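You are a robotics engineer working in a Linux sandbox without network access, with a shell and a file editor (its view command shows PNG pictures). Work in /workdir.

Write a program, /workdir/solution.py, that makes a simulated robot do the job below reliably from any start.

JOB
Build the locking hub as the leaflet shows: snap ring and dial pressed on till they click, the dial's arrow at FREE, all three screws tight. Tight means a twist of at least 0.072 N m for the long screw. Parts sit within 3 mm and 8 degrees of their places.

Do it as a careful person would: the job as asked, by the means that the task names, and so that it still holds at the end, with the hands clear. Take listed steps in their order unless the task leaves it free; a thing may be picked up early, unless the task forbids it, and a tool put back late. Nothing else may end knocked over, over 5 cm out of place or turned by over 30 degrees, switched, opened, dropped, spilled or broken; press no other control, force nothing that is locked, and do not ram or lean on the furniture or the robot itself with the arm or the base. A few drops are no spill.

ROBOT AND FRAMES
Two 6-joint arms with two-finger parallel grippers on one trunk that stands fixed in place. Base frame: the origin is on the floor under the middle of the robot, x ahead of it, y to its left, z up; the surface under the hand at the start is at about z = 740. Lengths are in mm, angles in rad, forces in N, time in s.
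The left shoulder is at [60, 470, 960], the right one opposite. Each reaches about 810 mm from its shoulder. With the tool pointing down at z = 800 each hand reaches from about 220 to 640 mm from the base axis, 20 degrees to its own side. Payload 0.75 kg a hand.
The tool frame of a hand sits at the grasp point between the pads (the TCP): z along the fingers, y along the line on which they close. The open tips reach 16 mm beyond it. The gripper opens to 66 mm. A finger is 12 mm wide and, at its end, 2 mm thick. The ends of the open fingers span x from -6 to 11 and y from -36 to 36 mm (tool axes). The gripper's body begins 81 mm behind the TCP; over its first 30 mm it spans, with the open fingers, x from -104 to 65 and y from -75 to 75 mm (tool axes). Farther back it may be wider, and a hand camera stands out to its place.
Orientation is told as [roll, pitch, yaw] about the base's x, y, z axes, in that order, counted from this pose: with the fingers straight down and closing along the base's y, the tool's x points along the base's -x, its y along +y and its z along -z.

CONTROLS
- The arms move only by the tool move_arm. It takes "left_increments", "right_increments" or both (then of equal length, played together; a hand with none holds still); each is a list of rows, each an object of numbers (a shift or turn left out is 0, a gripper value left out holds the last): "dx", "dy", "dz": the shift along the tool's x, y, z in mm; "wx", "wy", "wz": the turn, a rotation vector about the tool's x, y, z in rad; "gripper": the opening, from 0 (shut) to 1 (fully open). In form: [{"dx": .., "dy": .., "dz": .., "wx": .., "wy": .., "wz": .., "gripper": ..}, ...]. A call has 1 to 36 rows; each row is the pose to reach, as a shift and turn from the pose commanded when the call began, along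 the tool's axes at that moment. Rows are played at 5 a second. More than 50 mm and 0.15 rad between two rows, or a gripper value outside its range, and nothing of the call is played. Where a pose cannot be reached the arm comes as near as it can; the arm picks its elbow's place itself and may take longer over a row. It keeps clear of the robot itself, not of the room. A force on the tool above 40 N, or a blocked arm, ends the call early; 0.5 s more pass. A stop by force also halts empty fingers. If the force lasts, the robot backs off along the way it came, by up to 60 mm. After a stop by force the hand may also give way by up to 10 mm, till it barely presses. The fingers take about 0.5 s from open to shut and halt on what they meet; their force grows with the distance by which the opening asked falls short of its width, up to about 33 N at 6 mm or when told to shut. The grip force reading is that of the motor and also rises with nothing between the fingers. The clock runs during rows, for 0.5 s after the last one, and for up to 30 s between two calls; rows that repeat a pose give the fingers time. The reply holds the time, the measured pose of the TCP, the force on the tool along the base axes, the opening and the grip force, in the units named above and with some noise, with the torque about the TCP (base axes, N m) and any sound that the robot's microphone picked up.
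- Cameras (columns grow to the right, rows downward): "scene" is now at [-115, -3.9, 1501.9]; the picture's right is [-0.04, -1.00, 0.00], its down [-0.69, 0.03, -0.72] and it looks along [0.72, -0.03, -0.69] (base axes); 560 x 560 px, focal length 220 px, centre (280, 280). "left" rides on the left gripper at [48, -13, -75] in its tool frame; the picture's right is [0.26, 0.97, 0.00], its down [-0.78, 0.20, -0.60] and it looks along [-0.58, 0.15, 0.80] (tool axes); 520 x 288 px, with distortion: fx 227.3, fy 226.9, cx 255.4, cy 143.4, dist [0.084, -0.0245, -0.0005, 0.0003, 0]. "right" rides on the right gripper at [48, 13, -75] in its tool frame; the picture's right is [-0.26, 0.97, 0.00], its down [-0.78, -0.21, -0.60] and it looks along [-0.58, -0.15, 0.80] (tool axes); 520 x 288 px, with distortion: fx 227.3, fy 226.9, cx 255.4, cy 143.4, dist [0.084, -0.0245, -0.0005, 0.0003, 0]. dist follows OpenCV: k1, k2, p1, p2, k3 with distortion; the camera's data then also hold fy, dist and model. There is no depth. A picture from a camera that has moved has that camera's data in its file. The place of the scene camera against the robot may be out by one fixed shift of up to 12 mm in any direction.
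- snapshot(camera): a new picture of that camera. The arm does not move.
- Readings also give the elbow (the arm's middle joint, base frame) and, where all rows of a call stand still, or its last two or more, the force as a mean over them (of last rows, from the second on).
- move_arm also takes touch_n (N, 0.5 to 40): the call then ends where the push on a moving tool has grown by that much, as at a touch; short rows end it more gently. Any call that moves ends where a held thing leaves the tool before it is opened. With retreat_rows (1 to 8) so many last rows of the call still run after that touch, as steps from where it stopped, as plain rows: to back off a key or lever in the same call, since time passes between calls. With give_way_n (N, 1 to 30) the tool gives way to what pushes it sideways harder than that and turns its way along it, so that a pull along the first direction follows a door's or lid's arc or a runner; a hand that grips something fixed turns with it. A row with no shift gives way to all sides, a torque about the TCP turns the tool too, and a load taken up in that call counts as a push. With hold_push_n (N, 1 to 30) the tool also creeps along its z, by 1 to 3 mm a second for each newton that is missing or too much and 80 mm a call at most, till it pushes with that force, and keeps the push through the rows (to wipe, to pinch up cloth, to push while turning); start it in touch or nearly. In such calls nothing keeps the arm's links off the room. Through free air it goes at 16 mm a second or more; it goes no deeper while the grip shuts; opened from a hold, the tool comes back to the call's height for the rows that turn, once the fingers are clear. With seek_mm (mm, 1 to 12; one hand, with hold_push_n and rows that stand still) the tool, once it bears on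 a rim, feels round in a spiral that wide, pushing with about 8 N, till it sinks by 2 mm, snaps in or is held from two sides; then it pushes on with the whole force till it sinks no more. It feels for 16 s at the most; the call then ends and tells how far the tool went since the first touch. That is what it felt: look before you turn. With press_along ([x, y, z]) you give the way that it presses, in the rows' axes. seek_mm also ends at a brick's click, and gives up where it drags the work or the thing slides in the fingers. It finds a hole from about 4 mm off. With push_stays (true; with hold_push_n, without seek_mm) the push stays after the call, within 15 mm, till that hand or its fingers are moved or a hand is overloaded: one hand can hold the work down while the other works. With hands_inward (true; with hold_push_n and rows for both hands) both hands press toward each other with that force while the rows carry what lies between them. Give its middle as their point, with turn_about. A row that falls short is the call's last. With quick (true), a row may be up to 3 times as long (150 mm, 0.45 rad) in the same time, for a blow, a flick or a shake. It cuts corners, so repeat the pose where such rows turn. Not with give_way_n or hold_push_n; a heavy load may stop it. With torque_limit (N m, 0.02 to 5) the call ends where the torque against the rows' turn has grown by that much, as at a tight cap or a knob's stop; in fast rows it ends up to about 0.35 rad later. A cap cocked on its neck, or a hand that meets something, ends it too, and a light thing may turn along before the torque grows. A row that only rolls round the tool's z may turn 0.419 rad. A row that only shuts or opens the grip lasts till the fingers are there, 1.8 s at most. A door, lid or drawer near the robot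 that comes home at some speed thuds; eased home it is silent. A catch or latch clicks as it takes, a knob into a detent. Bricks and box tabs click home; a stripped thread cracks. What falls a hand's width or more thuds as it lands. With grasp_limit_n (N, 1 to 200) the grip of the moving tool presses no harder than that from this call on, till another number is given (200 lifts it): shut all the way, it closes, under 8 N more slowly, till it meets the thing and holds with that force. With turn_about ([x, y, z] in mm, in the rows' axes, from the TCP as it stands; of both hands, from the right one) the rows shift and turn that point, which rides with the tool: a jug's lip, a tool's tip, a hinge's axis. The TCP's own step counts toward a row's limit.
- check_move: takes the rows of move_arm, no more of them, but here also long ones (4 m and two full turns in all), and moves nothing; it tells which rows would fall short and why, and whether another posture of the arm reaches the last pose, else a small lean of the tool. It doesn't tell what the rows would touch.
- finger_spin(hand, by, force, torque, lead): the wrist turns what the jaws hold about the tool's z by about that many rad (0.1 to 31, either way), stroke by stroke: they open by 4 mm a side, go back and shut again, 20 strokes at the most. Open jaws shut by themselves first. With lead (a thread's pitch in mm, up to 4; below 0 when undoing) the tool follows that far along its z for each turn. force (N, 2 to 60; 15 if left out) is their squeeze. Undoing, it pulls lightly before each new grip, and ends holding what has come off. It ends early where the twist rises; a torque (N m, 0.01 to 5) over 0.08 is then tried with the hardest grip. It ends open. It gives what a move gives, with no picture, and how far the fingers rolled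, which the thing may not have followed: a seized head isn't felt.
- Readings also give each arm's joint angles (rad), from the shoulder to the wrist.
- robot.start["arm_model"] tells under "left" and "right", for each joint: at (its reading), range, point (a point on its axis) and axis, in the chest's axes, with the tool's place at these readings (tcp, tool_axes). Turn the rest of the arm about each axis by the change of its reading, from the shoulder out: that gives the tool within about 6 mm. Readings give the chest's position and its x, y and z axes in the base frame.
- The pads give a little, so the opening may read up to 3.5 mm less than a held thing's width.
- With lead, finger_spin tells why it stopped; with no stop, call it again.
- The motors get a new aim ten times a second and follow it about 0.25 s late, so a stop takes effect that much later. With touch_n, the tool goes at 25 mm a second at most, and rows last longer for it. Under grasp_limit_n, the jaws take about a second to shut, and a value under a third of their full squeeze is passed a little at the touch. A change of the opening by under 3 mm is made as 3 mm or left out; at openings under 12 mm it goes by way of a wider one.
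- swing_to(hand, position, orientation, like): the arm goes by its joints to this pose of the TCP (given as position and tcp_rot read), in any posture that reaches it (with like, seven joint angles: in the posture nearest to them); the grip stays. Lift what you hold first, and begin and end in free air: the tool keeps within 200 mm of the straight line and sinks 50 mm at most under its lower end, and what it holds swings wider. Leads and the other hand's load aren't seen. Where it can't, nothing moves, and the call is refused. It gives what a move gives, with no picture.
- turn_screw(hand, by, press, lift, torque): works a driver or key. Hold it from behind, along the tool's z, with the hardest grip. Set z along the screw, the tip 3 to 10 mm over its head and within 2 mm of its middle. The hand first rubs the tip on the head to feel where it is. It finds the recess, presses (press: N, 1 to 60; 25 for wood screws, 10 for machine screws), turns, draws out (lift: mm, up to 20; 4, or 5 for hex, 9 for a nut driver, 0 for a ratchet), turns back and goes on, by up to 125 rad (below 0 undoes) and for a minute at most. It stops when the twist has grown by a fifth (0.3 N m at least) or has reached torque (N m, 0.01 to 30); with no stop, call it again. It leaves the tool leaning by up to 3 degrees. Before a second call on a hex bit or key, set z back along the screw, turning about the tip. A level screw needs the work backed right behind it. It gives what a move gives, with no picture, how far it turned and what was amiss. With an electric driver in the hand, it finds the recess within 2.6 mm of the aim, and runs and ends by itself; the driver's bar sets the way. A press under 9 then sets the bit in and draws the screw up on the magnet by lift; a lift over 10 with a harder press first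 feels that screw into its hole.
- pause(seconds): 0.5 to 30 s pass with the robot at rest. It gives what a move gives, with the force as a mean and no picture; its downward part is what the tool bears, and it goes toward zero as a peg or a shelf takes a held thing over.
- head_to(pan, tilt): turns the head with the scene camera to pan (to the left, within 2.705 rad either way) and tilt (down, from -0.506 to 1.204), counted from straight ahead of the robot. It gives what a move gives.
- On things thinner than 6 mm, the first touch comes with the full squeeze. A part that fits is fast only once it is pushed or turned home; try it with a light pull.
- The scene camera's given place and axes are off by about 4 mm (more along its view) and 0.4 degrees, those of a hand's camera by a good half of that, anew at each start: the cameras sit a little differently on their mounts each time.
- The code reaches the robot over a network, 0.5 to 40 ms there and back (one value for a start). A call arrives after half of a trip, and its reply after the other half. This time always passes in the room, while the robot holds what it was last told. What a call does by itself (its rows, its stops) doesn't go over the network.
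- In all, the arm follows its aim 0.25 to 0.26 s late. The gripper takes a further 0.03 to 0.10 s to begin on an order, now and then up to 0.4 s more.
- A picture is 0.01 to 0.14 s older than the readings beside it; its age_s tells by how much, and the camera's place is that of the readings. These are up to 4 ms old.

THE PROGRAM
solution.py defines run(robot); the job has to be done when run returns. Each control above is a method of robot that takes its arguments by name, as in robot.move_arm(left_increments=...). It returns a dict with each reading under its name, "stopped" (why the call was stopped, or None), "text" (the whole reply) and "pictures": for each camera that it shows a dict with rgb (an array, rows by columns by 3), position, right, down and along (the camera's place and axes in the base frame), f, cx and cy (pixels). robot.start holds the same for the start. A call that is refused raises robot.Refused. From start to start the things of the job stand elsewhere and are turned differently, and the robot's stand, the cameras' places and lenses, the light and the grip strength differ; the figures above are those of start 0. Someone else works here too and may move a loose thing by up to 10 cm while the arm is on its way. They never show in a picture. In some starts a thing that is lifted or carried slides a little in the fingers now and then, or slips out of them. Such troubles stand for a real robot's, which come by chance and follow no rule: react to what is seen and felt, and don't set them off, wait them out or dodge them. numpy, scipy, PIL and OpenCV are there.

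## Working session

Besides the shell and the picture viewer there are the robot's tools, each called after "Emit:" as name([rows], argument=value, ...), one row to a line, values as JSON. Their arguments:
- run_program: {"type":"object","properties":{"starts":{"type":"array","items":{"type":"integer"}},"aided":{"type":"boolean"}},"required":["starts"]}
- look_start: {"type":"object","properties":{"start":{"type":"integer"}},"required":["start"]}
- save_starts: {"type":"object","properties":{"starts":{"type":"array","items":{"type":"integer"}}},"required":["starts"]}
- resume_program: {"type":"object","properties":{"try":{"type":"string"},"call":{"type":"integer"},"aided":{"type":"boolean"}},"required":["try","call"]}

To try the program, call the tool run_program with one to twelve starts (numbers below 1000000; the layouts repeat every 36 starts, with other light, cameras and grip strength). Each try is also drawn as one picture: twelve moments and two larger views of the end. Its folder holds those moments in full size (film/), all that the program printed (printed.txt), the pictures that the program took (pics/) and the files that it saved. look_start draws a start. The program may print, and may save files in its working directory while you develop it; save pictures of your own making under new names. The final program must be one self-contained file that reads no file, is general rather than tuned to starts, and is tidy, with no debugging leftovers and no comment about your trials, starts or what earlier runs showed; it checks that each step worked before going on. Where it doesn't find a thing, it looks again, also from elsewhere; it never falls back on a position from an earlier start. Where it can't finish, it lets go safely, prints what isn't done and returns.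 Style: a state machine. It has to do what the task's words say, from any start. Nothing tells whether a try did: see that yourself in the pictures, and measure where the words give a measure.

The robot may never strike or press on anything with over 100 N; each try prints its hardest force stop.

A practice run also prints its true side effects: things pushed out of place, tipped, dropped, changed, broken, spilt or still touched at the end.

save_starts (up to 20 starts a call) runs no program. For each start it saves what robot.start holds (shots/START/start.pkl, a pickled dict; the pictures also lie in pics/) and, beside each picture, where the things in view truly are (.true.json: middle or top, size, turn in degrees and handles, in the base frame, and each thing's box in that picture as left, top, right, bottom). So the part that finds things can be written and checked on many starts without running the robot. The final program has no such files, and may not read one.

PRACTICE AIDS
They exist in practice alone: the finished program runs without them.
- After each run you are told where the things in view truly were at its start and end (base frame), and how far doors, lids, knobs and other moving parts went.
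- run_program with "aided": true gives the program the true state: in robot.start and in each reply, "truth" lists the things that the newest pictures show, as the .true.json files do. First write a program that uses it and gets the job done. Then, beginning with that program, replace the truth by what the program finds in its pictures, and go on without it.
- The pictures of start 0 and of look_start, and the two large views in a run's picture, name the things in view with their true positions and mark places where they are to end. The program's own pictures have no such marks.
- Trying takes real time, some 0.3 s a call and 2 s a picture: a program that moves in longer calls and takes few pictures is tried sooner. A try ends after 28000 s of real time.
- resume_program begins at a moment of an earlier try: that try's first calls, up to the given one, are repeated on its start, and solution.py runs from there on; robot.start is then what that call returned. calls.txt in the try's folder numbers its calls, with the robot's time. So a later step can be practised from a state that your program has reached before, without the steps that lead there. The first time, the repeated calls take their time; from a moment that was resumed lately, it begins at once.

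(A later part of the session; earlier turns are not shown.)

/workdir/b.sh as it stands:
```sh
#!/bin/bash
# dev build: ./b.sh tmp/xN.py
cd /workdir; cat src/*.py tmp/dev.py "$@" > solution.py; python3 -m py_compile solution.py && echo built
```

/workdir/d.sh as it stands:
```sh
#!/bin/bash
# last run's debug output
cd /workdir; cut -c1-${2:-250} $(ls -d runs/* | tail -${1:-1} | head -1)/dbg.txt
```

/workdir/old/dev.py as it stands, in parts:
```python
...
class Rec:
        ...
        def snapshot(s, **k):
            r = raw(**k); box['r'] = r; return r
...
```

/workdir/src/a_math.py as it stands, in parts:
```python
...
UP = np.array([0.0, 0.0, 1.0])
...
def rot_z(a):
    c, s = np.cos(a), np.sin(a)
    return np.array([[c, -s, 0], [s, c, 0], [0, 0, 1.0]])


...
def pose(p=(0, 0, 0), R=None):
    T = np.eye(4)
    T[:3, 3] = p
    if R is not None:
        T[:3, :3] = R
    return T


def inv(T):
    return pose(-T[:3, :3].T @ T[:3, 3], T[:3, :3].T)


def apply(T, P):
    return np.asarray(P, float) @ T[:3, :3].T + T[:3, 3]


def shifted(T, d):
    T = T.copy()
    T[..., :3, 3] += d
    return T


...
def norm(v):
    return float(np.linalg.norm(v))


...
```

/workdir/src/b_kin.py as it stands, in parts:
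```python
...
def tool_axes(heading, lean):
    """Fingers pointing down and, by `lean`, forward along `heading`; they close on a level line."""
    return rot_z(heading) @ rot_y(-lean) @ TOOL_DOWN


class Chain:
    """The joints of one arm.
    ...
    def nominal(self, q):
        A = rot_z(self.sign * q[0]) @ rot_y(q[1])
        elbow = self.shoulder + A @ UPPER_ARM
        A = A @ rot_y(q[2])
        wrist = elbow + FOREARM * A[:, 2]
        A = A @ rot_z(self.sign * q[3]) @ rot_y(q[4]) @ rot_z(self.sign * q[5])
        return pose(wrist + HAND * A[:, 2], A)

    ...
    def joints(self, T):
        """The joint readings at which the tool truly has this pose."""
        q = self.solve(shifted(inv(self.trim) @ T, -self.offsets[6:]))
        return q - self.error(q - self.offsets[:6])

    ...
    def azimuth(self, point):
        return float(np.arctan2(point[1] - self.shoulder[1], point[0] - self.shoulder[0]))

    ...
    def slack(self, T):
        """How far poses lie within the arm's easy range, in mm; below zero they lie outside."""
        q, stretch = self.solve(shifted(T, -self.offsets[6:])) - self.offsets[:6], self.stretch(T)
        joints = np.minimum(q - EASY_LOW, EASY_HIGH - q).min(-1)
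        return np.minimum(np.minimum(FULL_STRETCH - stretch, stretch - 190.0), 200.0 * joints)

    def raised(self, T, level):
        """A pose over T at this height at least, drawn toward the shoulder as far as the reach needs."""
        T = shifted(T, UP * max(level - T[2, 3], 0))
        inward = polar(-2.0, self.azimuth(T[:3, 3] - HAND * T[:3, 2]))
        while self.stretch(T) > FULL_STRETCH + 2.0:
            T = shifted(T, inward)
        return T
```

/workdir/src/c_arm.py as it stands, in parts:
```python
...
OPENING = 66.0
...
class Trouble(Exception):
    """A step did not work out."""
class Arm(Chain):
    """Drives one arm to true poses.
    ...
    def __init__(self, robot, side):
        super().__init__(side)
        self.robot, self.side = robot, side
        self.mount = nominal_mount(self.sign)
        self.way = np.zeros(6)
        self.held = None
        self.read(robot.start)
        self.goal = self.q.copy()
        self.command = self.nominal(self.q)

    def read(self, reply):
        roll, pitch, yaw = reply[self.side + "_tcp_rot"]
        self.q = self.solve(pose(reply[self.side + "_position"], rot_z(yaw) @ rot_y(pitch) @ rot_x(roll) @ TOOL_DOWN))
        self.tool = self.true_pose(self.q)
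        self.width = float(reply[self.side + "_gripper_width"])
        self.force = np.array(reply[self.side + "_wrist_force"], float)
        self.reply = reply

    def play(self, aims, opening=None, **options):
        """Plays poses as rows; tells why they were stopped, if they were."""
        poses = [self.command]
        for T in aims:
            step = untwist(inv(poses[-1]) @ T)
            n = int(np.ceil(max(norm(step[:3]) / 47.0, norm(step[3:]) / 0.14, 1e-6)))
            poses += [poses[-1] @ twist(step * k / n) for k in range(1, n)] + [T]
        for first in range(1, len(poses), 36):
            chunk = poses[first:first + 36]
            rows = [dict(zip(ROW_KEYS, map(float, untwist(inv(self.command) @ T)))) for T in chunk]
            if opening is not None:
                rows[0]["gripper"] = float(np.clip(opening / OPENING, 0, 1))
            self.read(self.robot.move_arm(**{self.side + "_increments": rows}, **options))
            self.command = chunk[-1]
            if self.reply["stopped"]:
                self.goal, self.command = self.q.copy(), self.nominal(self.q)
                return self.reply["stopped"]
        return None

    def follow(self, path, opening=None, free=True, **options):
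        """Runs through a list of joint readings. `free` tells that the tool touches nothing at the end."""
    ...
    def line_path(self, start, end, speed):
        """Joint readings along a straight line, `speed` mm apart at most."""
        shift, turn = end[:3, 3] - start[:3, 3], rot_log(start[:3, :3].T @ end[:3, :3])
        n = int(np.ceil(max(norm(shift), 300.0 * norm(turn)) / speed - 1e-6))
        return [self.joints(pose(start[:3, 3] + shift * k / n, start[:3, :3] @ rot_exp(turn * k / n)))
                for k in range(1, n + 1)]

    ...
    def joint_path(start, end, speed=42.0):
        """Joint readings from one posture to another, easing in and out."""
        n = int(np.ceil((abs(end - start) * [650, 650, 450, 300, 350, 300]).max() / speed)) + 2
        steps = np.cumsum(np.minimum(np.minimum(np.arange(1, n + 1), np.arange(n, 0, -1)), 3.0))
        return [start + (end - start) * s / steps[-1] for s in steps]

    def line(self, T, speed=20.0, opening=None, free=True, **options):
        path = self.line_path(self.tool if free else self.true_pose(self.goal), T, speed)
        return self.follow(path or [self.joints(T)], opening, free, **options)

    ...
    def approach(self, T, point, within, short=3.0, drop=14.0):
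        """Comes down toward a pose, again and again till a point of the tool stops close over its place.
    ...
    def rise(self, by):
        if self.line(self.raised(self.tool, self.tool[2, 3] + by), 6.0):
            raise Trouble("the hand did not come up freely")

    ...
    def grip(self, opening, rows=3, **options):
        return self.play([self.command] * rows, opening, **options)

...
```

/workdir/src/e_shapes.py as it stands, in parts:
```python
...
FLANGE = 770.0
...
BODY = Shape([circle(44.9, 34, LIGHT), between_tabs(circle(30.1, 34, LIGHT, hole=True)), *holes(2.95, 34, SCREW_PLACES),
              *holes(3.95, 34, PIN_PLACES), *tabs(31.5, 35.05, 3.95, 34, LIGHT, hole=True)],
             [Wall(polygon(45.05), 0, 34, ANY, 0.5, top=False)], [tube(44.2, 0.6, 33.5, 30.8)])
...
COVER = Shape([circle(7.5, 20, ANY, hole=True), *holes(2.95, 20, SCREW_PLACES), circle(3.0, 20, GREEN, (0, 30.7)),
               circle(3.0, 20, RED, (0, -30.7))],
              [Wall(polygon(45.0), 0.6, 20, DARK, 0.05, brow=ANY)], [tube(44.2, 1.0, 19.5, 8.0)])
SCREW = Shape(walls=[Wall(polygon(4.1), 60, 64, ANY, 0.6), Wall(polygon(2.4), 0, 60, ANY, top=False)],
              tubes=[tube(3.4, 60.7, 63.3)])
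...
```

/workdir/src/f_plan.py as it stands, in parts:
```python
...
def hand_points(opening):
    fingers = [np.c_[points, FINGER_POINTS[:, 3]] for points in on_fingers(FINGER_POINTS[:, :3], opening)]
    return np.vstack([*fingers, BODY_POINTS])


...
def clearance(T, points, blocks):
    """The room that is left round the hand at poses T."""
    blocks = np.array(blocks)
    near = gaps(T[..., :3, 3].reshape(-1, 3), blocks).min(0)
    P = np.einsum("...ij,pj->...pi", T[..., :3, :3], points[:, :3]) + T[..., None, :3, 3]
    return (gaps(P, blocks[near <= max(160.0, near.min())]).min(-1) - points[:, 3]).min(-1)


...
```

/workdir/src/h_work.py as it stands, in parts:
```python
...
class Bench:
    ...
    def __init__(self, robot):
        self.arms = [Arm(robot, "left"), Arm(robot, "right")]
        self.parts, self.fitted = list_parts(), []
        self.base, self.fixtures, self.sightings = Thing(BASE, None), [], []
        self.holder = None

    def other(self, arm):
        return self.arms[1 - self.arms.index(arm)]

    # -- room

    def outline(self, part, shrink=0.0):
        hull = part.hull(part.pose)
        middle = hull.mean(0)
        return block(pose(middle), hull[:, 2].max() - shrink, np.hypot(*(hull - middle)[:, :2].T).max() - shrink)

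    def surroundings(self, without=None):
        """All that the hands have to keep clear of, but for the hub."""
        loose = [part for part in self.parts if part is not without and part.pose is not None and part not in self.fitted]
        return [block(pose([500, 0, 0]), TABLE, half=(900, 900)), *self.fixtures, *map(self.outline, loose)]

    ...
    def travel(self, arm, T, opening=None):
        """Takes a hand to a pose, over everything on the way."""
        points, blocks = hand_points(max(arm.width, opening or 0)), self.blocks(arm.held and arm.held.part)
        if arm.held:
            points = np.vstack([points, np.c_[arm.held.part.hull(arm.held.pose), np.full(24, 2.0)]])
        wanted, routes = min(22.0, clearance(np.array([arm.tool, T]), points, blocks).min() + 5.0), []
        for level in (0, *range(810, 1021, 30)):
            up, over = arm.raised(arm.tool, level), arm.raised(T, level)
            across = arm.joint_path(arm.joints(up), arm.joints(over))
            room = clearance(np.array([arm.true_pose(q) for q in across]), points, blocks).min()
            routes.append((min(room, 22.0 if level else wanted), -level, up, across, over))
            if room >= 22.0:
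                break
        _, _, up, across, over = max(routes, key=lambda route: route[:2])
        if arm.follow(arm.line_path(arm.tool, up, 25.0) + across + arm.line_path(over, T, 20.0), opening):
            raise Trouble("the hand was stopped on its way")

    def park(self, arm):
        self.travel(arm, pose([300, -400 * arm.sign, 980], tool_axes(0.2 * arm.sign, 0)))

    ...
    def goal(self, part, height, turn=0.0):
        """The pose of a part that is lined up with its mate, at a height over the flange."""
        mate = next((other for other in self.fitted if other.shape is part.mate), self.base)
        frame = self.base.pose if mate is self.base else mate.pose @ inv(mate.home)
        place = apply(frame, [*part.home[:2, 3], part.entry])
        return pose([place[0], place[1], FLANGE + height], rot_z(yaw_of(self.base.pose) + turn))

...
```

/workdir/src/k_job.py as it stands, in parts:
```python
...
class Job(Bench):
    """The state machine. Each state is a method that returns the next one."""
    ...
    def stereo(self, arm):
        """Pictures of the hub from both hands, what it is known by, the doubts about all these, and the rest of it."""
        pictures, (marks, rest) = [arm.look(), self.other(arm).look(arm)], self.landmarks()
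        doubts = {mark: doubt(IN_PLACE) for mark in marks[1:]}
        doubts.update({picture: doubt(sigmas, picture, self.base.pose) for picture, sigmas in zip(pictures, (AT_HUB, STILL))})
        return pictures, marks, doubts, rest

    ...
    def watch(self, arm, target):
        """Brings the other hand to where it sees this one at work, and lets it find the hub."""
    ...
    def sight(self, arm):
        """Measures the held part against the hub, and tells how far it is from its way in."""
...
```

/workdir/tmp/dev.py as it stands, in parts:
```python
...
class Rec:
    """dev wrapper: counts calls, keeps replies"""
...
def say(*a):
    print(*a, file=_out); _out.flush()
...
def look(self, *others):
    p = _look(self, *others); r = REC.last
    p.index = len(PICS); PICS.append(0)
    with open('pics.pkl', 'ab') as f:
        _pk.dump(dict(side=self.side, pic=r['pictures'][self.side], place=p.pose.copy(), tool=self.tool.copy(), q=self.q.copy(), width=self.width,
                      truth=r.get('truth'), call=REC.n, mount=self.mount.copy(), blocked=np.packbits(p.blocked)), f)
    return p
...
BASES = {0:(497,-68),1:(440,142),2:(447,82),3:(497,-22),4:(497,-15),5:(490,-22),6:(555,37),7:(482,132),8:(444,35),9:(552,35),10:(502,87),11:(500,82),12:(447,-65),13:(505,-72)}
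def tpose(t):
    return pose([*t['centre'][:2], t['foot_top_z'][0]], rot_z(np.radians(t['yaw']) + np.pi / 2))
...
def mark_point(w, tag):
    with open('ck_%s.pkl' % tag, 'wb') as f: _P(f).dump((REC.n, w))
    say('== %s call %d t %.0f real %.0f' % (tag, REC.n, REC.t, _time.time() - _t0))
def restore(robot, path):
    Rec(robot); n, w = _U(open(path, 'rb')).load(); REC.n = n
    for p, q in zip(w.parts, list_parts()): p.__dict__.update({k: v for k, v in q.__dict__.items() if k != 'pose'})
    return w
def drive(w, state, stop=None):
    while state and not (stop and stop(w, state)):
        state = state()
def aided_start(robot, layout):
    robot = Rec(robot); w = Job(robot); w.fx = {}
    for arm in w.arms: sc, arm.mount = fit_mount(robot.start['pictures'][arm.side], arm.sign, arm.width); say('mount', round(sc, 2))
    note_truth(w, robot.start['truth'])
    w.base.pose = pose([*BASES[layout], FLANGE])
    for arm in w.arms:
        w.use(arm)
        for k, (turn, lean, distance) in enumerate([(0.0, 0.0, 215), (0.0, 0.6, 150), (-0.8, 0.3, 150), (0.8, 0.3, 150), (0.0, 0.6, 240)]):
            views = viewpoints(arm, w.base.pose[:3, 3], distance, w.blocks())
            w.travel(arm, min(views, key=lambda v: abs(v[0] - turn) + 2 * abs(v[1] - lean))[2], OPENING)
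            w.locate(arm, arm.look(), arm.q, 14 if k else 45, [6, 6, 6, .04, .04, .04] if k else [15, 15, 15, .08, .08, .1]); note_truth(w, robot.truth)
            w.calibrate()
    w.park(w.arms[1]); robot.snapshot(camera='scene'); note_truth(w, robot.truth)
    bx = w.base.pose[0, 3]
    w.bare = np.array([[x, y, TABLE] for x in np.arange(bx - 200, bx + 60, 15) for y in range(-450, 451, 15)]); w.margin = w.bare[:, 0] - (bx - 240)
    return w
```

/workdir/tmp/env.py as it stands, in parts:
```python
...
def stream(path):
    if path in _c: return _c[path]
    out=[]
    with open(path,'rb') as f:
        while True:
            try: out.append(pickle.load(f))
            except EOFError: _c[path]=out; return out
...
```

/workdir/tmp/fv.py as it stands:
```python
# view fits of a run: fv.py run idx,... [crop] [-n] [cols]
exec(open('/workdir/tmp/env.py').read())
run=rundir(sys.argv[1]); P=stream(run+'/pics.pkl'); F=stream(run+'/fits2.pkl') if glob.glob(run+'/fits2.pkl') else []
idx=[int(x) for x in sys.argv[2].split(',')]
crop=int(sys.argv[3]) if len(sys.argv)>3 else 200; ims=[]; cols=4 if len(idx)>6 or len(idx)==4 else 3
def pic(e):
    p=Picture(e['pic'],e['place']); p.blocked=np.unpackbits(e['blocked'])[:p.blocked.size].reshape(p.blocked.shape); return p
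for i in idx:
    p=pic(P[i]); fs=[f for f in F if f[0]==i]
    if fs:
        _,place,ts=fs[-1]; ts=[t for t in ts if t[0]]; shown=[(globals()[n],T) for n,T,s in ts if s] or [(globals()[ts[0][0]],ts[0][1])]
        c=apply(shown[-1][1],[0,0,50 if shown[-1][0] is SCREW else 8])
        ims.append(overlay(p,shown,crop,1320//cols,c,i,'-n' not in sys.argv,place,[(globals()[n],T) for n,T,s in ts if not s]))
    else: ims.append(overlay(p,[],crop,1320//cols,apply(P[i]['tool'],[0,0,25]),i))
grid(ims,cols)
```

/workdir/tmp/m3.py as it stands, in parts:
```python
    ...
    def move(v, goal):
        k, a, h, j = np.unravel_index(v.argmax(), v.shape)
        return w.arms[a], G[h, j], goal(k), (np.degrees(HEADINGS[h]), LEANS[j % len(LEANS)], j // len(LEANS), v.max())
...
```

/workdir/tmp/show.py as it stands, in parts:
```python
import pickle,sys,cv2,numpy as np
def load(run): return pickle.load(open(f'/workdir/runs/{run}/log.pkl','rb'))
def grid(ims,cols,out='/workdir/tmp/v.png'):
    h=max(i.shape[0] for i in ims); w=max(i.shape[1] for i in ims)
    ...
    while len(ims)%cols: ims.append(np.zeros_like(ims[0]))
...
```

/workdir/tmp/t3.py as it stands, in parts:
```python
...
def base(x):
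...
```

```bash
cd /workdir && ./d.sh 1 230 | grep -v calibrated
```

```text
== c1 call 77 t 0 real 124
PLAN dowel pin left worth 1.42 lean 0.60 heading -160 turn 120 None
  first pic 0 score 0.88 [-10.6  -6.4  -0.8   0.    0.    0. ] TRUE 682 215 z740..766 yaw 159 tilt 0
  second pic 1 score [0.93 0.75] [ 2.9  3.8  2.  -0.1 -0.1 -1.3] [690.08 214.62 741.17]
   approach 1 [-0.21 -0.42  0.11]
  miss [ 0.01 -1.41  0.35]
  width 6.5 force 27.5
  hand pics [2] part [0.89] hub [] w 6.5 slid [-1.9 -1.  -1.3 -1.3  2.8 -0. ]
== h1 call 89 t 134 real 146
  post right [ 67.13   0.6    0.75 250.  ]
  hub right pic 3 score 0.85 [ 1.01 -0.26 -1.65 -0.36 -0.1  -0.01]
  hand pics [4, 5] part [0.78 0.95] hub [0.85 0.86] w 6.5 slid [ 1.7  0.9  1.7  0.7 -1.   0. ]
    off [ 4.3  2.4 13.   0.4 -1.5 -0.7] cams [ 0.8 -0.  -0.6 -0.2 -0.2 -0.1] [0.3 0.  0.2 0.  0.  0. ] TRUE 567 11 z783..809 yaw 120 tilt 3
   approach 2 [-0.34  0.21 -0.67]
    stroke [ 0.96 -0.29 -2.68]
    push 0 [ 1.36  0.15 -3.41] F [13. -1.  1.] w 6.5 
  hand pics [6, 7] part [0.78 0.95] hub [0.79 0.84] w 6.5 slid [ 1.3  0.4  1.4  0.9 -2.9 -0. ]
    off [-0.3 -0.2 -1.6  0.6 -2.8 -0.2] cams [ 0.2 -0.3  0.4 -0.1  0.1 -0. ] [ 1.1  0.2  0.8 -0.  -0.1  0. ] TRUE 572 8 z767..793 yaw 121 tilt 2
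   approach 4 [ 0.55  0.36 -0.19]
    stroke [0.98 0.61 0.82]
    push 0 [1.65 0.63 0.69] F [ 9. -0.  0.] w 6.5 
    push 3 [-0.05  0.1  -1.42] F [ 9.  0. -2.] w 6.5 
    push 0 [ 0.64  0.04 -2.43] F [-13.   1.   6.] w 6.5 
    push 3 [ 0.98  0.03 -2.79] F [-1.  0.  6.] w 6.5 
  hand pics [8, 9] part [0.61 0.8 ] hub [0.67 0.82] w 6.5 slid [ 0.5  0.1  0.3 -0.  -0.7 -0. ]
    off [-0.7 -0.4 -2.8 -0.1 -0.4 -0.3] cams [ 0.2 -0.2 -0.2  0.   0.1  0.1] [ 0.7 -0.   0.  -0.  -0.   0. ] TRUE 572 8 z766..792 yaw 122 tilt 1
    push 0 [ 2.03  0.29 -5.35] F [ 5. -0.  8.] w 6.5 
    push 0 [ 2.23  0.31 -5.44] F [ 2. -1.  8.] w 6.5 
    push 3 [ 2.05  0.25 -5.53] F [-0. -0.  6.] w 6.5 
    push 6 [ 1.25  0.08 -6.17] F [3. 1. 8.] w 6.5 
    push 9 [ 1.19  0.16 -6.37] F [ 2. -1. 10.] w 6.5 
    push 12 [ 0.45  0.25 -7.98] F [ 8.  0. 12.] w 6.5 
    push 9 [ 0.42  0.24 -8.48] F [ 2.  0. 11.] w 6.5 
== i1 call 120 t 173 real 204
  inspect pics [10, 11] part [0.93 0.98] hub [0.85 0.83] off [-0.4 -0.3  2.8 -1.1 -0.1  0. ] TRUE 571 8 z761..787 yaw 121 tilt 1
== n1 call 126 t 178 real 209
   approach 2 [0.54 0.11 0.08]
    poke 8 [ 1.03  2.15 -0.58] F [-5.  0. 11.] 
    poke 12 [ 0.86  2.76 -2.04] F [ 1.  0. 15.] 
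    poke 17 [ 1.04  2.92 -2.07] F [-12.  -1.  20.] 
    poke 21 [ 1.47  2.74 -2.21] F [-2.  1. 25.] 
    poke 26 [ 0.99  2.55 -2.23] F [-4.  0. 29.] 
    poke 30 [ 0.86  2.57 -2.22] F [ 7. -0. 33.] 
  inspect pics [12, 13] part [0.94 0.97] hub [0.85 0.81] off [-0.8 -0.4  0.9 -0.1 -0.3  0. ] TRUE 572 8 z759..785 yaw 121 tilt 1
== n1 call 142 t 197 real 231
== c2 call 142 t 197 real 231
PLAN bronze thrust washer left worth 2.16 lean 0.48 heading -60 turn 10 None
  first pic 14 score 0.78 [9.5 1.4 0.6 0.2 0.  0. ] TRUE 436 285 z764..768 yaw -2 tilt 0
  second pic 15 score [0.77 0.87] [-0.3  0.2  0.6  0.2 -0.  -0.1] [445.25 286.35 765.21]
   approach 0 [ 0.57 -0.18  0.79]
  miss [ 0.58  0.75 -0.7 ]
  width 36.9 force 27.7
  hand pics [16] part [0.82] hub [] w 36.9 slid [-0.3  0.2  0.5 -0.3 -0.8 -0. ]
== h2 call 153 t 215 real 254
  post right [ 63.47   0.4    0.6  250.  ]
  hub right pic 17 score 0.90 [ 3.03  1.59 -0.56  0.09 -0.28  0.18]
  hand pics [18, 19] part [0.87 0.94] hub [0.83 0.89] w 36.9 slid [ 0.1 -0.2 -0.2  0.3  0.   0. ]
    off [-0.5  2.7 26.6  1.3  0.3  0.4] cams [-0.1 -0.1 -2.2 -0.1 -0.   0.1] [ 0.3  0.1  0.2  0.   0.  -0. ] TRUE 544 37 z795..800 yaw 11 tilt 1
   approach 1 [-0.39 -0.41 -0.47]
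    stroke [-1.08 -0.72 -5.83]
  hand pics [20, 21] part [0.92 0.94] hub [0.83 0.89] w 36.9 slid [-0.   0.1  0.1 -0.8 -0.7  0. ]
    off [-0.3  0.1 20.1 -0.5 -0.4 -0. ] cams [ 1.  -0.2  1.8 -0.  -0.   0.1] [ 1.   0.6  1.  -0.  -0.   0. ] TRUE 545 35 z789..793 yaw 11 tilt 1
    push 0 [-0.52  0.01 13.73] F [-10.   0.   2.] w 36.9 
    push 0 [0.35 0.79 9.97] F [-2.  0.  2.] w 36.9 
    push 0 [0.47 0.55 5.76] F [-5.  0.  3.] w 36.9 
    push 0 [0.54 0.5  4.36] F [-6.  0.  3.] w 36.9 
== i2 call 167 t 234 real 298
  inspect pics [22, 23] part [0.93 0.91] hub [0.84 0.86] off [ 0.5 -0.3  1.  -0.5  0.6  0. ] TRUE 545 35 z770..774 yaw 11 tilt 0
== n2 call 173 t 240 real 306
== c3 call 173 t 240 real 306
PLAN drive gear left worth 2.08 lean 0.48 heading -60 turn 0 None
  first pic 24 score 0.85 [ 4.7 -3.5  2.5  0.1  0.1  0.1] TRUE 412 28 z740..760 yaw 38 tilt 0
  second pic 25 score [0.86 0.76] [-0.1 -0.  -0.8  0.2  0.  -0.3] [417.77  28.06 741.62]
   approach 1 [0.76 0.75 1.22]
  miss [-0.18 -0.91  0.51]
  width 37.2 force 27.7
  hand pics [26] part [0.68] hub [] w 37.2 slid [ 0.2 -0.7 -0.6  1.6  0.9  0.3]
== h3 call 185 t 258 real 324
  post right [ 65.37   0.4    0.75 225.  ]
  hub right pic 27 score 0.86 [ 2.38  0.28  1.76 -0.21 -0.18 -0.1 ]
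  hand pics [28, 29] part [0.68 0.8 ] hub [0.86 0.86] w 37.2 slid [ 0.3 -0.3 -0.  -0.7 -0.5  0.2]
    off [-1.4 -0.2 45.2 -0.9  0.  -0. ] cams [ 0.5 -0.2 -2.1 -0.   0.3 -0.1] [ 0.2  0.2 -0.  -0.  -0.   0. ] TRUE 543 35 z813..835 yaw 0 tilt 3
   approach 1 [-0.19 -0.35 -0.67]
    stroke [-0.61 -1.26 -5.67]
  hand pics [30, 31] part [0.68 0.71] hub [0.87 0.85] w 37.2 slid [-0.1  0.1 -0.2  0.6  0.4  0.3]
    off [-0.8 -0.8 28.8  0.4  1.1  0.2] cams [ 0.6 -0.4  1.6 -0.  -0.1 -0.1] [ 1.   0.4  0.9 -0.  -0.   0. ] TRUE 544 34 z798..819 yaw 0 tilt 2
    push 0 [-0.04  0.45 19.83] F [14. -0. -4.] w 37.2 
    push 0 [ 0.07  0.7  14.98] F [ 1. -0.  2.] w 37.2 
    push 0 [ 0.34  0.6  10.37] F [1. 0. 2.] w 37.2 
    push 0 [0.25 0.61 5.35] F [ 1. -0.  2.] w 37.2 
== i3 call 199 t 277 real 351
  inspect pics [32, 33] part [0.72 0.62] hub [0.81 0.82] off [ 0.6 -0.4  0.8 -1.7 -2.6 -1.1] TRUE 545 35 z774..794 yaw 0 tilt 0
== n3 call 205 t 282 real 357
== c4 call 205 t 282 real 357
PLAN snap ring left worth 2.18 lean 0.48 heading -70 turn 10 None
  first pic 34 score 0.77 [ 8.4 -0.9  0.6  0.2  0.1  0. ] TRUE 429 216 z764..770 yaw -2 tilt 0
  second pic 35 score [0.79 0.89] [0.  1.5 1.  0.3 0.1 0.2] [437.47 216.22 765.65]
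   approach 0 [ 0.78 -0.03  0.34]
  miss [ 0.82 -1.15  0.39]
  width 27.0 force 27.5
  hand pics [36] part [0.83] hub [] w 27.0 slid [-0.3  0.4  0.2 -1.1 -0.5  0. ]
== h4 call 216 t 298 real 375
  post right [ 64.81   0.4    0.75 225.  ]
  hub right pic 37 score 0.85 [ 2.04  0.89  1.42 -0.13 -0.08 -0.02]
  hand pics [38, 39] part [0.82 0.68] hub [0.83 0.84] w 27.0 slid [-0.   0.1  0.   1.   0.5 -0. ]
    off [-0.7  2.9 41.   1.7  0.6  0.4] cams [-0.1 -0.2 -2.8 -0.1  0.   0. ] [ 0.3  0.1  0.2 -0.  -0.  -0. ] TRUE 544 37 z809..816 yaw 11 tilt 1
   approach 1 [-0.07  0.28 -0.5 ]
    stroke [-0.04 -0.38 -3.81]
  hand pics [40, 41] part [0.74 0.56] hub [0.83 0.86] w 27.0 slid [-0.1 -0.  -0.   0.1 -0.3 -0. ]
    off [ 0.2 -0.6 31.5 -0.   0.1 -0.3] cams [ 0.7 -0.4  2.3 -0.2 -0.  -0.1] [ 1.   0.5  1.2 -0.  -0.   0. ] TRUE 545 34 z800..807 yaw 10 tilt 0
   approach 0 [0.05 0.37 0.6 ]
    stroke [-0.14 -0.3  -4.34]
  hand pics [42, 43] part [0.8  0.69] hub [0.87 0.86] w 27.0 slid [ 0.4 -0.9 -0.7  1.2  0.2 -0. ]
    off [ 0.1 -0.9 27.9  1.2  0.8 -0.2] cams [ 0.1  0.1 -0.1 -0.  -0.1 -0.1] [ 0.4  0.1  0.2  0.  -0.  -0. ] TRUE 545 35 z797..804 yaw 12 tilt 2
    push 0 [ 0.84 -0.03 25.98] F [13. -0. -1.] w 27.0 
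== i4 call 231 t 319 real 412
  inspect pics [44, 45] part [0.79 0.73] hub [0.91 0.84] off [ 0.3  0.1  1.9  1.4 -2.7  0. ] TRUE 545 35 z796..802 yaw 12 tilt 0
== n4 call 237 t 324 real 421
   approach 2 [-0.5  -0.08 -0.08]
    poke 8 [ 0.3   0.83 -0.88] F [-7. -0. 10.] 
    poke 14 [ 0.57  0.64 -1.07] F [-0. -0. 17.] 
  [245] STOPPED: stopped in row 2 (left hand): the force on the tool passed its limit at 40 N (the readings are from after the stop); the commanded pose is now the mea
  [245] HEARD: heard: snap | stopped in row 2 (left hand): the force on the tool passed its limit at 40 N (the read
    poke 19 [ 0.21  0.56 -1.56] F [-6. -1.  1.] heard: snap | stopped in row 2 (left hand): the force on the tool passed its lim
  inspect pics [46, 47] part [0.77 0.73] hub [0.89 0.82] off [ 0.   0.2  0.8  2.  -1.8 -0. ] TRUE 545 35 z795..801 yaw 10 tilt 0
== n4 call 250 t 340 real 440
== c5 call 250 t 340 real 440
PLAN return spring left worth 2.18 lean 0.48 heading -60 turn 0 None
  first pic 48 score 0.89 [-4.9 -6.5 -0.3 -0.6 -0.3 -0. ] TRUE 472 133 z740..766 yaw 122 tilt 0
  second pic 49 score [0.88 0.84] [ 0.1 -0.2 -0.  -0.3 -0.4 -1.1] [480.21 132.5  739.66]
   approach 1 [-0.51 -0.32 -1.21]
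  miss [ 0.47 -0.09  0.44]
  width 48.3 force 10.2
  hand pics [50] part [0.78] hub [] w 48.3 slid [ 0.1 -0.  -0.3  0.5  0.3 -0. ]
== h5 call 262 t 361 real 465
  post right [ 64.33   0.4    0.75 225.  ]
  hub right pic 51 score 0.84 [ 2.3   0.61  0.18  0.05 -0.09  0.05]
  hand pics [52, 53] part [0.75 0.74] hub [0.83 0.85] w 48.3 slid [-0.3  0.1  0.4 -0.6  0.1  0. ]
    off [ 0.4  2.5 43.  -0.6  0.   0.4] cams [-0.2  0.6 -1.6 -0.2  0.1  0.1] [ 0.1 -0.1 -0.2 -0.  -0.  -0. ] TRUE 545 38 z811..838 yaw 0 tilt 1
   approach 3 [-0.12  0.28 -0.34]
    stroke [-0.12  0.15 -5.16]
  hand pics [54, 55] part [0.68 0.88] hub [0.8  0.84] w 48.3 slid [-0.1  0.3  0.   0.7 -0.  -0. ]
    off [ 0.3 -0.1 22.2  0.7  0.  -0.2] cams [ 0.6 -0.7  1.3 -0.1 -0.2 -0. ] [ 1.2  0.3  0.8 -0.   0.   0. ] TRUE 545 35 z791..819 yaw 0 tilt 1
    push 0 [-0.99  0.81 13.89] F [ 4. -0.  1.] w 48.3 
    push 0 [-0.13  1.04  8.2 ] F [ 1. -1.  1.] w 48.3 
    push 0 [-0.37  1.29  2.49] F [ 1. -0.  3.] w 48.3 
    push 0 [0.38 0.99 0.7 ] F [-0.  0.  3.] w 48.3 
== i5 call 278 t 387 real 507
  inspect pics [56, 57] part [0.97 0.8 ] hub [0.83 0.79] off [1.  0.8 0.8 0.2 0.2 0. ] TRUE 546 36 z770..796 yaw 0 tilt 0
== n5 call 284 t 392 real 515
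== c6 call 284 t 392 real 515
PLAN hub body right worth 2.09 lean 0.60 heading 60 turn 0 None
  first pic 58 score 0.84 [ 6.9 -4.   2.9 -0.1  0.   0.2] TRUE 451 -184 z740..774 yaw 15 tilt 0
  second pic 59 score [0.83 0.83] [-0.4 -0.1  0.6 -0.1  0.1 -0. ] [ 458.36 -186.26  743.44]
   approach 1 [-1.05  0.52  0.79]
  miss [-0.31  0.96  0.5 ]
  width 14.8 force 27.7
  hand pics [60] part [0.74] hub [] w 14.8 slid [ 0.   0.2  0.2  0.2 -0.3  0.3]
== h6 call 296 t 411 real 539
  post left [ 66.3   -0.4    0.75 250.  ]
  hub left pic 61 score 0.82 [ 2.48 -0.51  0.22 -0.01 -0.45  0.06]
  hand pics [62, 63] part [0.78 0.48] hub [0.43 0.8 ] w 15.2 slid [-0.  -0.  -0.2 -0.   0.2 -0.1]
    off [-5.8  0.3 19.8 -1.1  0.8  0.2] cams [-0.5  0.7 -2.7 -0.3  0.   0. ] [ 0.5 -0.2  0.6  0.1 -0.1 -0. ] TRUE 540 34 z786..823 yaw 0 tilt 1
   approach 5 [-1.42  0.19 -1.14]
    stroke [ 1.44  0.16 -2.33]
    push 0 [ 3.49  1.54 -6.51] F [ 9. -1.  2.] w 15.2 
  hand pics [64, 65] part [0.44 0.33] hub [0.59 0.81] w 15.2 slid [ 0.7 -0.5  1.2 -0.8 -1.  -0.6]
    off [ 2.8  4.9 10.7 -0.4 -1.5 -0. ] cams [ 0.9  1.7  1.   0.3  0.1 -0.1] [ 0.7  0.   0.4  0.  -0.1 -0. ] TRUE 548 38 z779..821 yaw 0 tilt 5
   approach 1 [ 0.3  -0.14  0.85]
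    stroke [ 1.42  0.29 -1.29]
    push 0 [ 3.04  0.95 -3.01] F [ 5. -0.  5.] w 15.2 
  hand pics [66, 67] part [0.78 0.66] hub [0.72 0.82] w 15.2 slid [ 0.9  0.5  0.6  1.5 -2.6 -0.3]
    off [ 1.9  2.1 14.1  1.8 -2.8 -0.3] cams [-0.3 -1.3  1.5  0.   0.1  0.1] [ 0.1 -0.1 -0.3  0.  -0.1 -0. ] TRUE 546 36 z779..821 yaw 0 tilt 4
   approach 5 [-0.51  1.52  0.59]
    stroke [ 1.46 -0.84  0.69]
    push 0 [ 2.34 -0.51  0.39] F [15. -0. -2.] w 15.2 
    push 3 [ 1.5  -0.65  0.25] F [16. -1. -4.] w 15.2 
  hand pics [68, 69] part [0.83 0.65] hub [0.73 0.79] w 15.2 slid [ 0.4  1.  -0.4  1.9 -0.9 -0.2]
    off [ 1.7  1.6 14.7  1.9 -1.4 -0.2] cams [-0.2 -0.1 -0.2 -0.  -0.   0. ] [-0.  -0.  -0.6  0.  -0.1 -0. ] TRUE 546 36 z781..820 yaw 0 tilt 2
   approach 1 [ 0.5  -0.35 -1.1 ]
    stroke [ 0.81 -0.51  0.13]
    push 0 [ 2.83  0.32 -0.3 ] F [15. -1. -2.] w 14.8 
    push 3 [ 0.4  -0.18 -0.97] F [ 1.  0. -2.] w 14.8 
  hand pics [70, 71] part [0.85 0.69] hub [0.74 0.82] w 14.8 slid [ 0.9  1.3 -0.   2.8 -1.8 -0.5]
    off [ 1.3  1.5 13.9  2.9 -1.9 -0.4] cams [ 0.  -0.  -0.1 -0.   0.  -0. ] [-0.  -0.2 -0.4  0.  -0.  -0. ] TRUE 546 35 z779..821 yaw 0 tilt 4
   approach 1 [-0.01 -0.06  1.06]
    stroke [2.89 0.56 4.64]
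    push 0 [ 0.06  0.09 -0.9 ] F [-7. -0. -4.] w 14.8 
    push 0 [  0.29   0.55 -10.22] F [-1. -0. -1.] w 14.8 
  hand pics [72, 73] part [0.83 0.68] hub [0.71 0.75] w 14.8 slid [ 0.4  1.5 -0.8  2.1 -0.2  0.6]
    off [-0.3  0.8  3.8  1.8 -0.4  1. ] cams [-0.5 -1.4 -0.2 -0.1  0.  -0.1] [ 0.  -0.1 -0.3  0.  -0.  -0. ] TRUE 545 35 z771..809 yaw 1 tilt 2
== i6 call 342 t 475 real 656
  inspect pics [74, 75] part [0.89 0.66] hub [0.85 0.83] off [-0.2  0.2  0.6 -0.2  0.1  0.6] TRUE 545 35 z770..804 yaw 1 tilt 0
== n6 call 348 t 481 real 664
== c7 call 348 t 481 real 664
PLAN clutch ring right worth 1.89 lean 0.66 heading -150 turn 180 None
  first pic 76 score 0.84 [-4.2 -3.6  2.1  0.4 -0.2  0.9] TRUE 405 -306 z740..754 yaw 148 tilt 0
  second pic 77 score [0.83 0.62] [ 1.3  0.4 -0.1 -0.2 -0.6  1. ] [ 409.18 -304.92  742.02]
   approach 1 [-1.   -0.03  0.28]
  miss [-0.24 -0.43  0.65]
  width 58.5 force 28.3
  hand pics [78] part [0.76] hub [] w 58.5 slid [ 1.5  1.   1.1  0.5  0.4 -1.2]
== h7 call 360 t 501 real 688
  [361] STOPPED: stopped in row 19 (right hand): the held thing left the tool; the commanded pose is now the measured one
```

```bash
cd /workdir && ls runs/032_start9 runs/032_start9/film; tail -3 runs/032_start9/calls.txt | cut -c1-300; python3 - <<'E'
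exec(open('/workdir/tmp/env.py').read())
M=stream('/workdir/runs/032_start9/moves.pkl')
for m in M[-3:]:
    c=Chain(m['side']); print(m['side'],m['n'],m['stop'],c.nominal(m['q0'])[:3,3],c.nominal(m['q'])[:3,3],c.nominal(m['goal'])[:3,3],m['q0'],m['goal'],m['force'])
E
python3 tmp/fv.py - 76,77,78 260
```

```text
runs/032_start9:
calls.txt
ck_c1.pkl
ck_c2.pkl
ck_c3.pkl
ck_c4.pkl
ck_c5.pkl
ck_c6.pkl
ck_c7.pkl
ck_h1.pkl
ck_h2.pkl
ck_h3.pkl
ck_h4.pkl
ck_h5.pkl
ck_h6.pkl
ck_h7.pkl
ck_i1.pkl
ck_i2.pkl
ck_i3.pkl
ck_i4.pkl
ck_i5.pkl
ck_i6.pkl
ck_n1.pkl
ck_n2.pkl
ck_n3.pkl
ck_n4.pkl
ck_n5.pkl
ck_n6.pkl
dbg.txt
film
film.png
fits2.pkl
moves.pkl
pics
pics.pkl
printed.txt
solution.py

runs/032_start9/film:
00_0s.png
01_29s.png
02_58s.png
03_80s.png
04_104s.png
05_137s.png
06_170s.png
07_213s.png
08_269s.png
09_336s.png
10_420s.png
11_506s.png
359 501.3 s move_arm
360 501.3 s snapshot
361 506.2 s move_arm
right 3 None [ 399.9 -322.9  768.1] [ 400.6 -323.   762.5] [ 400.71 -322.56  761.8 ] [ 0.6   0.4   2.42 -2.1   0.42  2.81] [ 0.61  0.43  2.41 -2.11  0.44  2.82] [-2.8 -2.5  3.3]
right 4 None [ 400.9 -322.5  762.2] [ 401.1 -320.7  782.3] [ 400.16 -321.68  781.96] [ 0.61  0.43  2.41 -2.11  0.44  2.82] [ 0.61  0.35  2.42 -1.98  0.4   2.67] [ 4.   3.1 -7.8]
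right 25 stopped in row 19 (right hand): the held thing left the tool; the commanded pose is now the measured one [ 401.1 -320.7  782.3] [546.2 -42.1 869.5] [544.94  26.33 843.8 ] [ 0.61  0.35  2.41 -1.97  0.41  2.67] [ 0.83  0.98  0.86 -0.2   0.66  0.53] [-1.4 -0.8 -0.2]
```

```bash
cd /workdir && python3 - <<'E'
import re
p='src/c_arm.py'; s=open(p).read()
s=s.replace('''        self.held = None
''','''        self.held, self.partner = None, None
''')
s=s.replace('''            self.read(self.robot.move_arm(**{self.side + "_increments": rows}, **options))
''','''            self.read(self.robot.move_arm(**{self.side + "_increments": rows}, **options))
            self.partner.read(self.reply)
''')
open(p,'w').write(s)
p='src/h_work.py'; s=open(p).read()
s=s.replace('''        self.arms = [Arm(robot, "left"), Arm(robot, "right")]
''','''        left, right = self.arms = [Arm(robot, "left"), Arm(robot, "right")]
        left.partner, right.partner = right, left
''')
s=s.replace('''    def other(self, arm):
        return self.arms[1 - self.arms.index(arm)]

''','')
s=s.replace('self.other(arm)','arm.partner')
s=s.replace('''        if arm.follow(arm.line_path(arm.tool, up, 25.0) + across + arm.line_path(over, T, 20.0), opening):
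            raise Trouble("the hand was stopped on its way")
''','''        near = arm.raised(T, T[2, 3] + 20.0) if wanted < 22.0 or arm.held else T
        over = near if near[2, 3] > over[2, 3] else over
        way = arm.line_path(arm.tool, up, 25.0) + arm.joint_path(arm.joints(up), arm.joints(over))
        if arm.follow(way + arm.line_path(over, near, 20.0), opening) or near is not T and arm.line(T, 8.0):
            raise Trouble("the hand was stopped on its way")
''')
s=s.replace('''            routes.append((min(room, 22.0 if level else wanted), -level, up, across, over))''','''            routes.append((min(room, 22.0 if level else wanted), -level, up, over))''')
s=s.replace('''        _, _, up, across, over = max(''','''        _, _, up, over = max(''')
open(p,'w').write(s)
p='src/k_job.py'; s=open(p).read()
s=s.replace('self.other(arm)','arm.partner')
open(p,'w').write(s)
p='tmp/dev.py'; s=open(p).read()
s=s.replace('''    for p, q in zip(w.parts''','''    w.arms[0].partner, w.arms[1].partner = w.arms[::-1]
    for p, q in zip(w.parts''')
s=s.replace('''        state = state()
''','''        try: state = state()
        except Trouble as t:
            say('TROUBLE', t); w.troubles = getattr(w, 'troubles', 0) + 1
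            if w.troubles > 3 or 'left the tool' not in (w.move.arm.reply['stopped'] or ''): raise
            arm = w.move.arm; arm.held = None; arm.grip(OPENING); w.park(arm); w.park(arm.partner); REC.snapshot(camera='scene')
            t = [t for t in REC.truth if t['name'] == w.part.name][0]; say(t); w.part.pose = shifted(tpose(t), w.base.pose[:3, 3] - [545, 35, 770]); state = w.plan
''')
open(p,'w').write(s)
E
cat > tmp/x.py <<'E'
def run(robot):
    w=restore(robot,'/workdir/runs/032_start9/ck_c7.pkl')
    drive(w,w.choose,lambda w,s:len(w.fitted)>=8 and s==w.insert)
    arm=w.move.arm; mark_point(w,'h8')
    w.travel(arm, w.goal(w.part,w.part.entry+20,w.move.turn)@inv(arm.held.pose))
    w.watch(arm, w.goal(w.part, w.part.entry)[:3, 3]); w.sight(arm); mark_point(w,'s8')
E
./b.sh tmp/x.py
```

```text
built
```

Emit:
resume_program(try="032_start9", call=348, aided=true)

```text
start 9: the program crashed; ended at 514 s after 17 calls; force stops 0; side effects: hub clutch is still touched; picture: runs/033_start9/film.png
truly, at the start (base frame, mm): dowel pin middle [529.0, 403.0, 753.0], turned 177.0 degrees; dowel pin middle [682.0, 215.0, 753.0], turned 69.0 degrees; bronze thrust washer middle [436.0, 285.0, 766.0], turned -92.0 degrees; drive gear middle [412.0, 28.0, 750.0], turned -52.0 degrees; return spring middle [472.0, 133.0, 753.0], turned 32.0 degrees; hub body middle [451.0, -184.0, 757.0], turned -75.0 degrees; clutch ring middle [405.0, -306.0, 747.0], turned 58.0 degrees; nylon cam middle [590.0, -383.0, 753.0], turned 74.0 degrees; hub cover middle [661.0, -126.0, 750.0], turned 86.0 degrees; snap ring middle [429.0, 216.0, 767.0], turned -92.0 degrees; long screw middle [597.0, 320.0, 784.0], turned -85.0 degrees; long screw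 middle [601.0, 280.0, 784.0], turned -85.0 degrees; long screw middle [604.0, 240.0, 784.0], turned -85.0 degrees; hub dial middle [519.0, -293.0, 752.0], turned -135.0 degrees; gear board middle [470.0, 274.0, 753.0], turned -92.0 degrees; long screw holder middle [601.0, 280.0, 766.0], turned -85.0 degrees
truly, at the end (base frame, mm): drive gear middle [426.0, 63.0, 750.0], turned -35.0 degrees; return spring middle [472.0, 133.0, 753.0], turned 32.0 degrees; hub body middle [550.0, 46.0, 789.0], turned -88.0 degrees; clutch ring middle [545.0, 32.0, 821.0], turned 89.0 degrees; hub cover middle [661.0, -126.0, 750.0], turned 86.0 degrees; snap ring middle [429.0, 216.0, 767.0], turned -92.0 degrees; hub dial middle [519.0, -293.0, 752.0], turned -135.0 degrees; gear board middle [470.0, 274.0, 753.0], turned -92.0 degrees; long screw holder middle [601.0, 280.0, 766.0], turned -85.0 degrees; hub leaflet middle [876.0, -2.0, 873.0], turned -95.0 degrees; stubby screwdriver middle [639.0, -283.0, 794.0], turned -83.0 degrees; screwdriver holder middle [637.0, -279.0, 760.0], turned -77.0 degrees
Traceback (most recent call last):
  File "solution.py", line 1493, in run
    drive(w,w.choose,lambda w,s:len(w.fitted)>=8 and s==w.insert)
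    ~~~~~^^^^^^^^^^^^^^^^^^^^^^^^^^^^^^^^^^^^^^^^^^^^^^^^^^^^^^^^
  File "solution.py", line 1469, in drive
    try: state = state()
                 ~~~~~^^
  File "solution.py", line 1298, in insert
    self.watch(arm, self.goal(part, part.entry)[:3, 3])
    ~~~~~~~~~~^^^^^^^^^^^^^^^^^^^^^^^^^^^^^^^^^^^^^^^^^
  File "solution.py", line 1203, in watch
    raise Trouble("the hub is not seen from the side")
<run_path>.Trouble: the hub is not seen from the side
```

```bash
cd /workdir && ./d.sh 1 230 | grep -v calibrated
```

```text
== c7 call 348 t 0 real 453
PLAN clutch ring right worth 1.89 lean 0.66 heading -150 turn 180 None
  first pic 0 score 0.85 [-4.3 -3.2  2.1  0.4 -0.3  1.1] TRUE 405 -306 z740..754 yaw 148 tilt 0
  second pic 1 score [0.84 0.63] [ 1.4  0.   0.1  0.  -0.5 -0.2] [ 409.1  -304.87  742.21]
   approach 1 [ 0.82  0.49 -0.51]
  miss [0.58 0.09 0.  ]
  width 58.1 force 27.9
  hand pics [2] part [0.76] hub [] w 58.1 slid [ 1.3  0.8  1.3  0.5  0.5 -0.5]
== h7 call 361 t 501 real 476
  post left [ 74.29  -0.8    0.75 225.  ]
  hub left pic 3 score 0.46 [ 0.18 -1.22 -1.36  0.39 -0.35  0.08]
TROUBLE the hub is not seen from the side
```

```bash
cd /workdir
python3 - <<'E'
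p='/workdir/tmp/dev.py'; s=open(p).read()
s=s.replace('''def aided_start(robot, layout):
    robot = Rec(robot); w = Job(robot); w.fx = {}''','''def which_layout(robot):
    import glob, json
    me = {t['name']: t['centre'][:2] for t in robot.start['truth']}
    def miss(n):
        o = {t['name']: t['centre'][:2] for t in TRUTHS[n]}
        return np.median([norm(np.array(me[k]) - o[k]) for k in me if k in o])
    return min(TRUTHS, key=miss)
def aided_start(robot, layout=None):
    layout = which_layout(robot) if layout is None else layout; say('layout', layout)
    robot = Rec(robot); w = Job(robot); w.fx = {}''')
s=s.replace("def tpose(t):","TRUTHS = _pk.load(open('/workdir/tmp/truths.pkl', 'rb'))\ndef tpose(t):")
open(p,'w').write(s)
import json,pickle,glob
T={}
for n in range(14):
    f=glob.glob('/workdir/shots/%d/pics/*scene.true.json'%n)[0]; d=json.load(open(f)); T[n]=d if isinstance(d,list) else d['things']
pickle.dump(T,open('/workdir/tmp/truths.pkl','wb')); print(T[1][0])
E
cat > tmp/x14.py <<'E'
CORNER=np.array([8.3,0,18.2])
def swing(w,arm,centre):
    blocks=w.surroundings()+[w.outline(p,1.0) for p in w.fitted if p is not w.part and p.shape is SCREW]
    best=None
    for lean in (0.0,0.2,0.35,0.48,0.6,0.72):
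        hs=arm.azimuth(centre)+np.arange(-2.4,2.41,0.08)
        Ts=np.array([pose(centre-tool_axes(h,lean)@CORNER,tool_axes(h,lean)) for h in hs])
        ok=(arm.slack(Ts)>4)&(clearance(Ts,hand_points(16),blocks)>0)
        lab,n=ndimage.label(ok)
        for k in range(1,n+1):
            i=np.flatnonzero(lab==k)[:30]; v=min(len(i),24)-8*lean
            if best is None or v>best[0]: best=(v,lean,hs[i][::-1],Ts[i][::-1])
    say('swing lean',best[1],'span',np.degrees(np.ptp(best[2])))
    return best[3]
def strue(w,c):
    t=min([t for t in REC.truth if t['name']=='long screw'],key=lambda t:norm(np.array(t['centre'][:2])-c[:2]))
    return 'z%s yaw %s tilt %s xy %s'%(t['foot_top_z'],t['yaw'],t['tilt'],t['centre'][:2])
def tighten(self):
    arm,part=self.move.arm,self.part
    mark_point(self,'t')
    centre=np.r_[apply(part.pose,[0,0,62])[:2],FLANGE+54.5]
    Ts=swing(self,arm,centre)[::2] if 0 else swing(self,arm,centre)
    Q=[arm.joints(T) for T in Ts]; Q=Q[::1]
    self.travel(arm,shifted(Ts[0],UP*25),17)
    way=arm.approach(Ts[0],CORNER,1.0,4.0); arm.follow([way(2),way(0)])
    for k in range(34):
        m0=arm.miss(Ts[0],CORNER)@rot_z(arm.azimuth(centre))
        arm.grip(0,1,grasp_limit_n=200); wd=arm.width
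        arm.follow(Q[1:],free=False); tq=np.array(arm.reply[arm.side+'_ft_torque']); F=arm.force; w2=arm.width
        m1=arm.miss(Ts[-1],CORNER)@rot_z(arm.azimuth(centre))
        arm.grip(17,1)
        arm.follow(Q[::-1][1:]); arm.look()
        say(k,'m0',np.round(m0,1),'w',wd,w2,'m1',np.round(m1,1),'F',np.round(F),'tq',tq,strue(self,centre))
    arm.rise(25)
    return None
Job.tighten=tighten
def run(robot):
    w=aided_start(robot)
    w.all=w.parts; w.fixtures+=[w.outline(p) for p in w.parts if p.pose is not None and p.shape not in (BODY,COVER,SCREW)]
    w.parts=[p for p in w.parts if p.shape in (BODY,COVER,SCREW)]
    drive(w,w.choose)
E
./b.sh tmp/x14.py
```

```text
{'name': 'dowel pin', 'centre': [433.0, 255.0, 744.0], 'size': [8.0, 8.0, 26.0], 'yaw': -178.0, 'tilt': 90, 'foot_top_z': [739.0, 749.0]}
built
```

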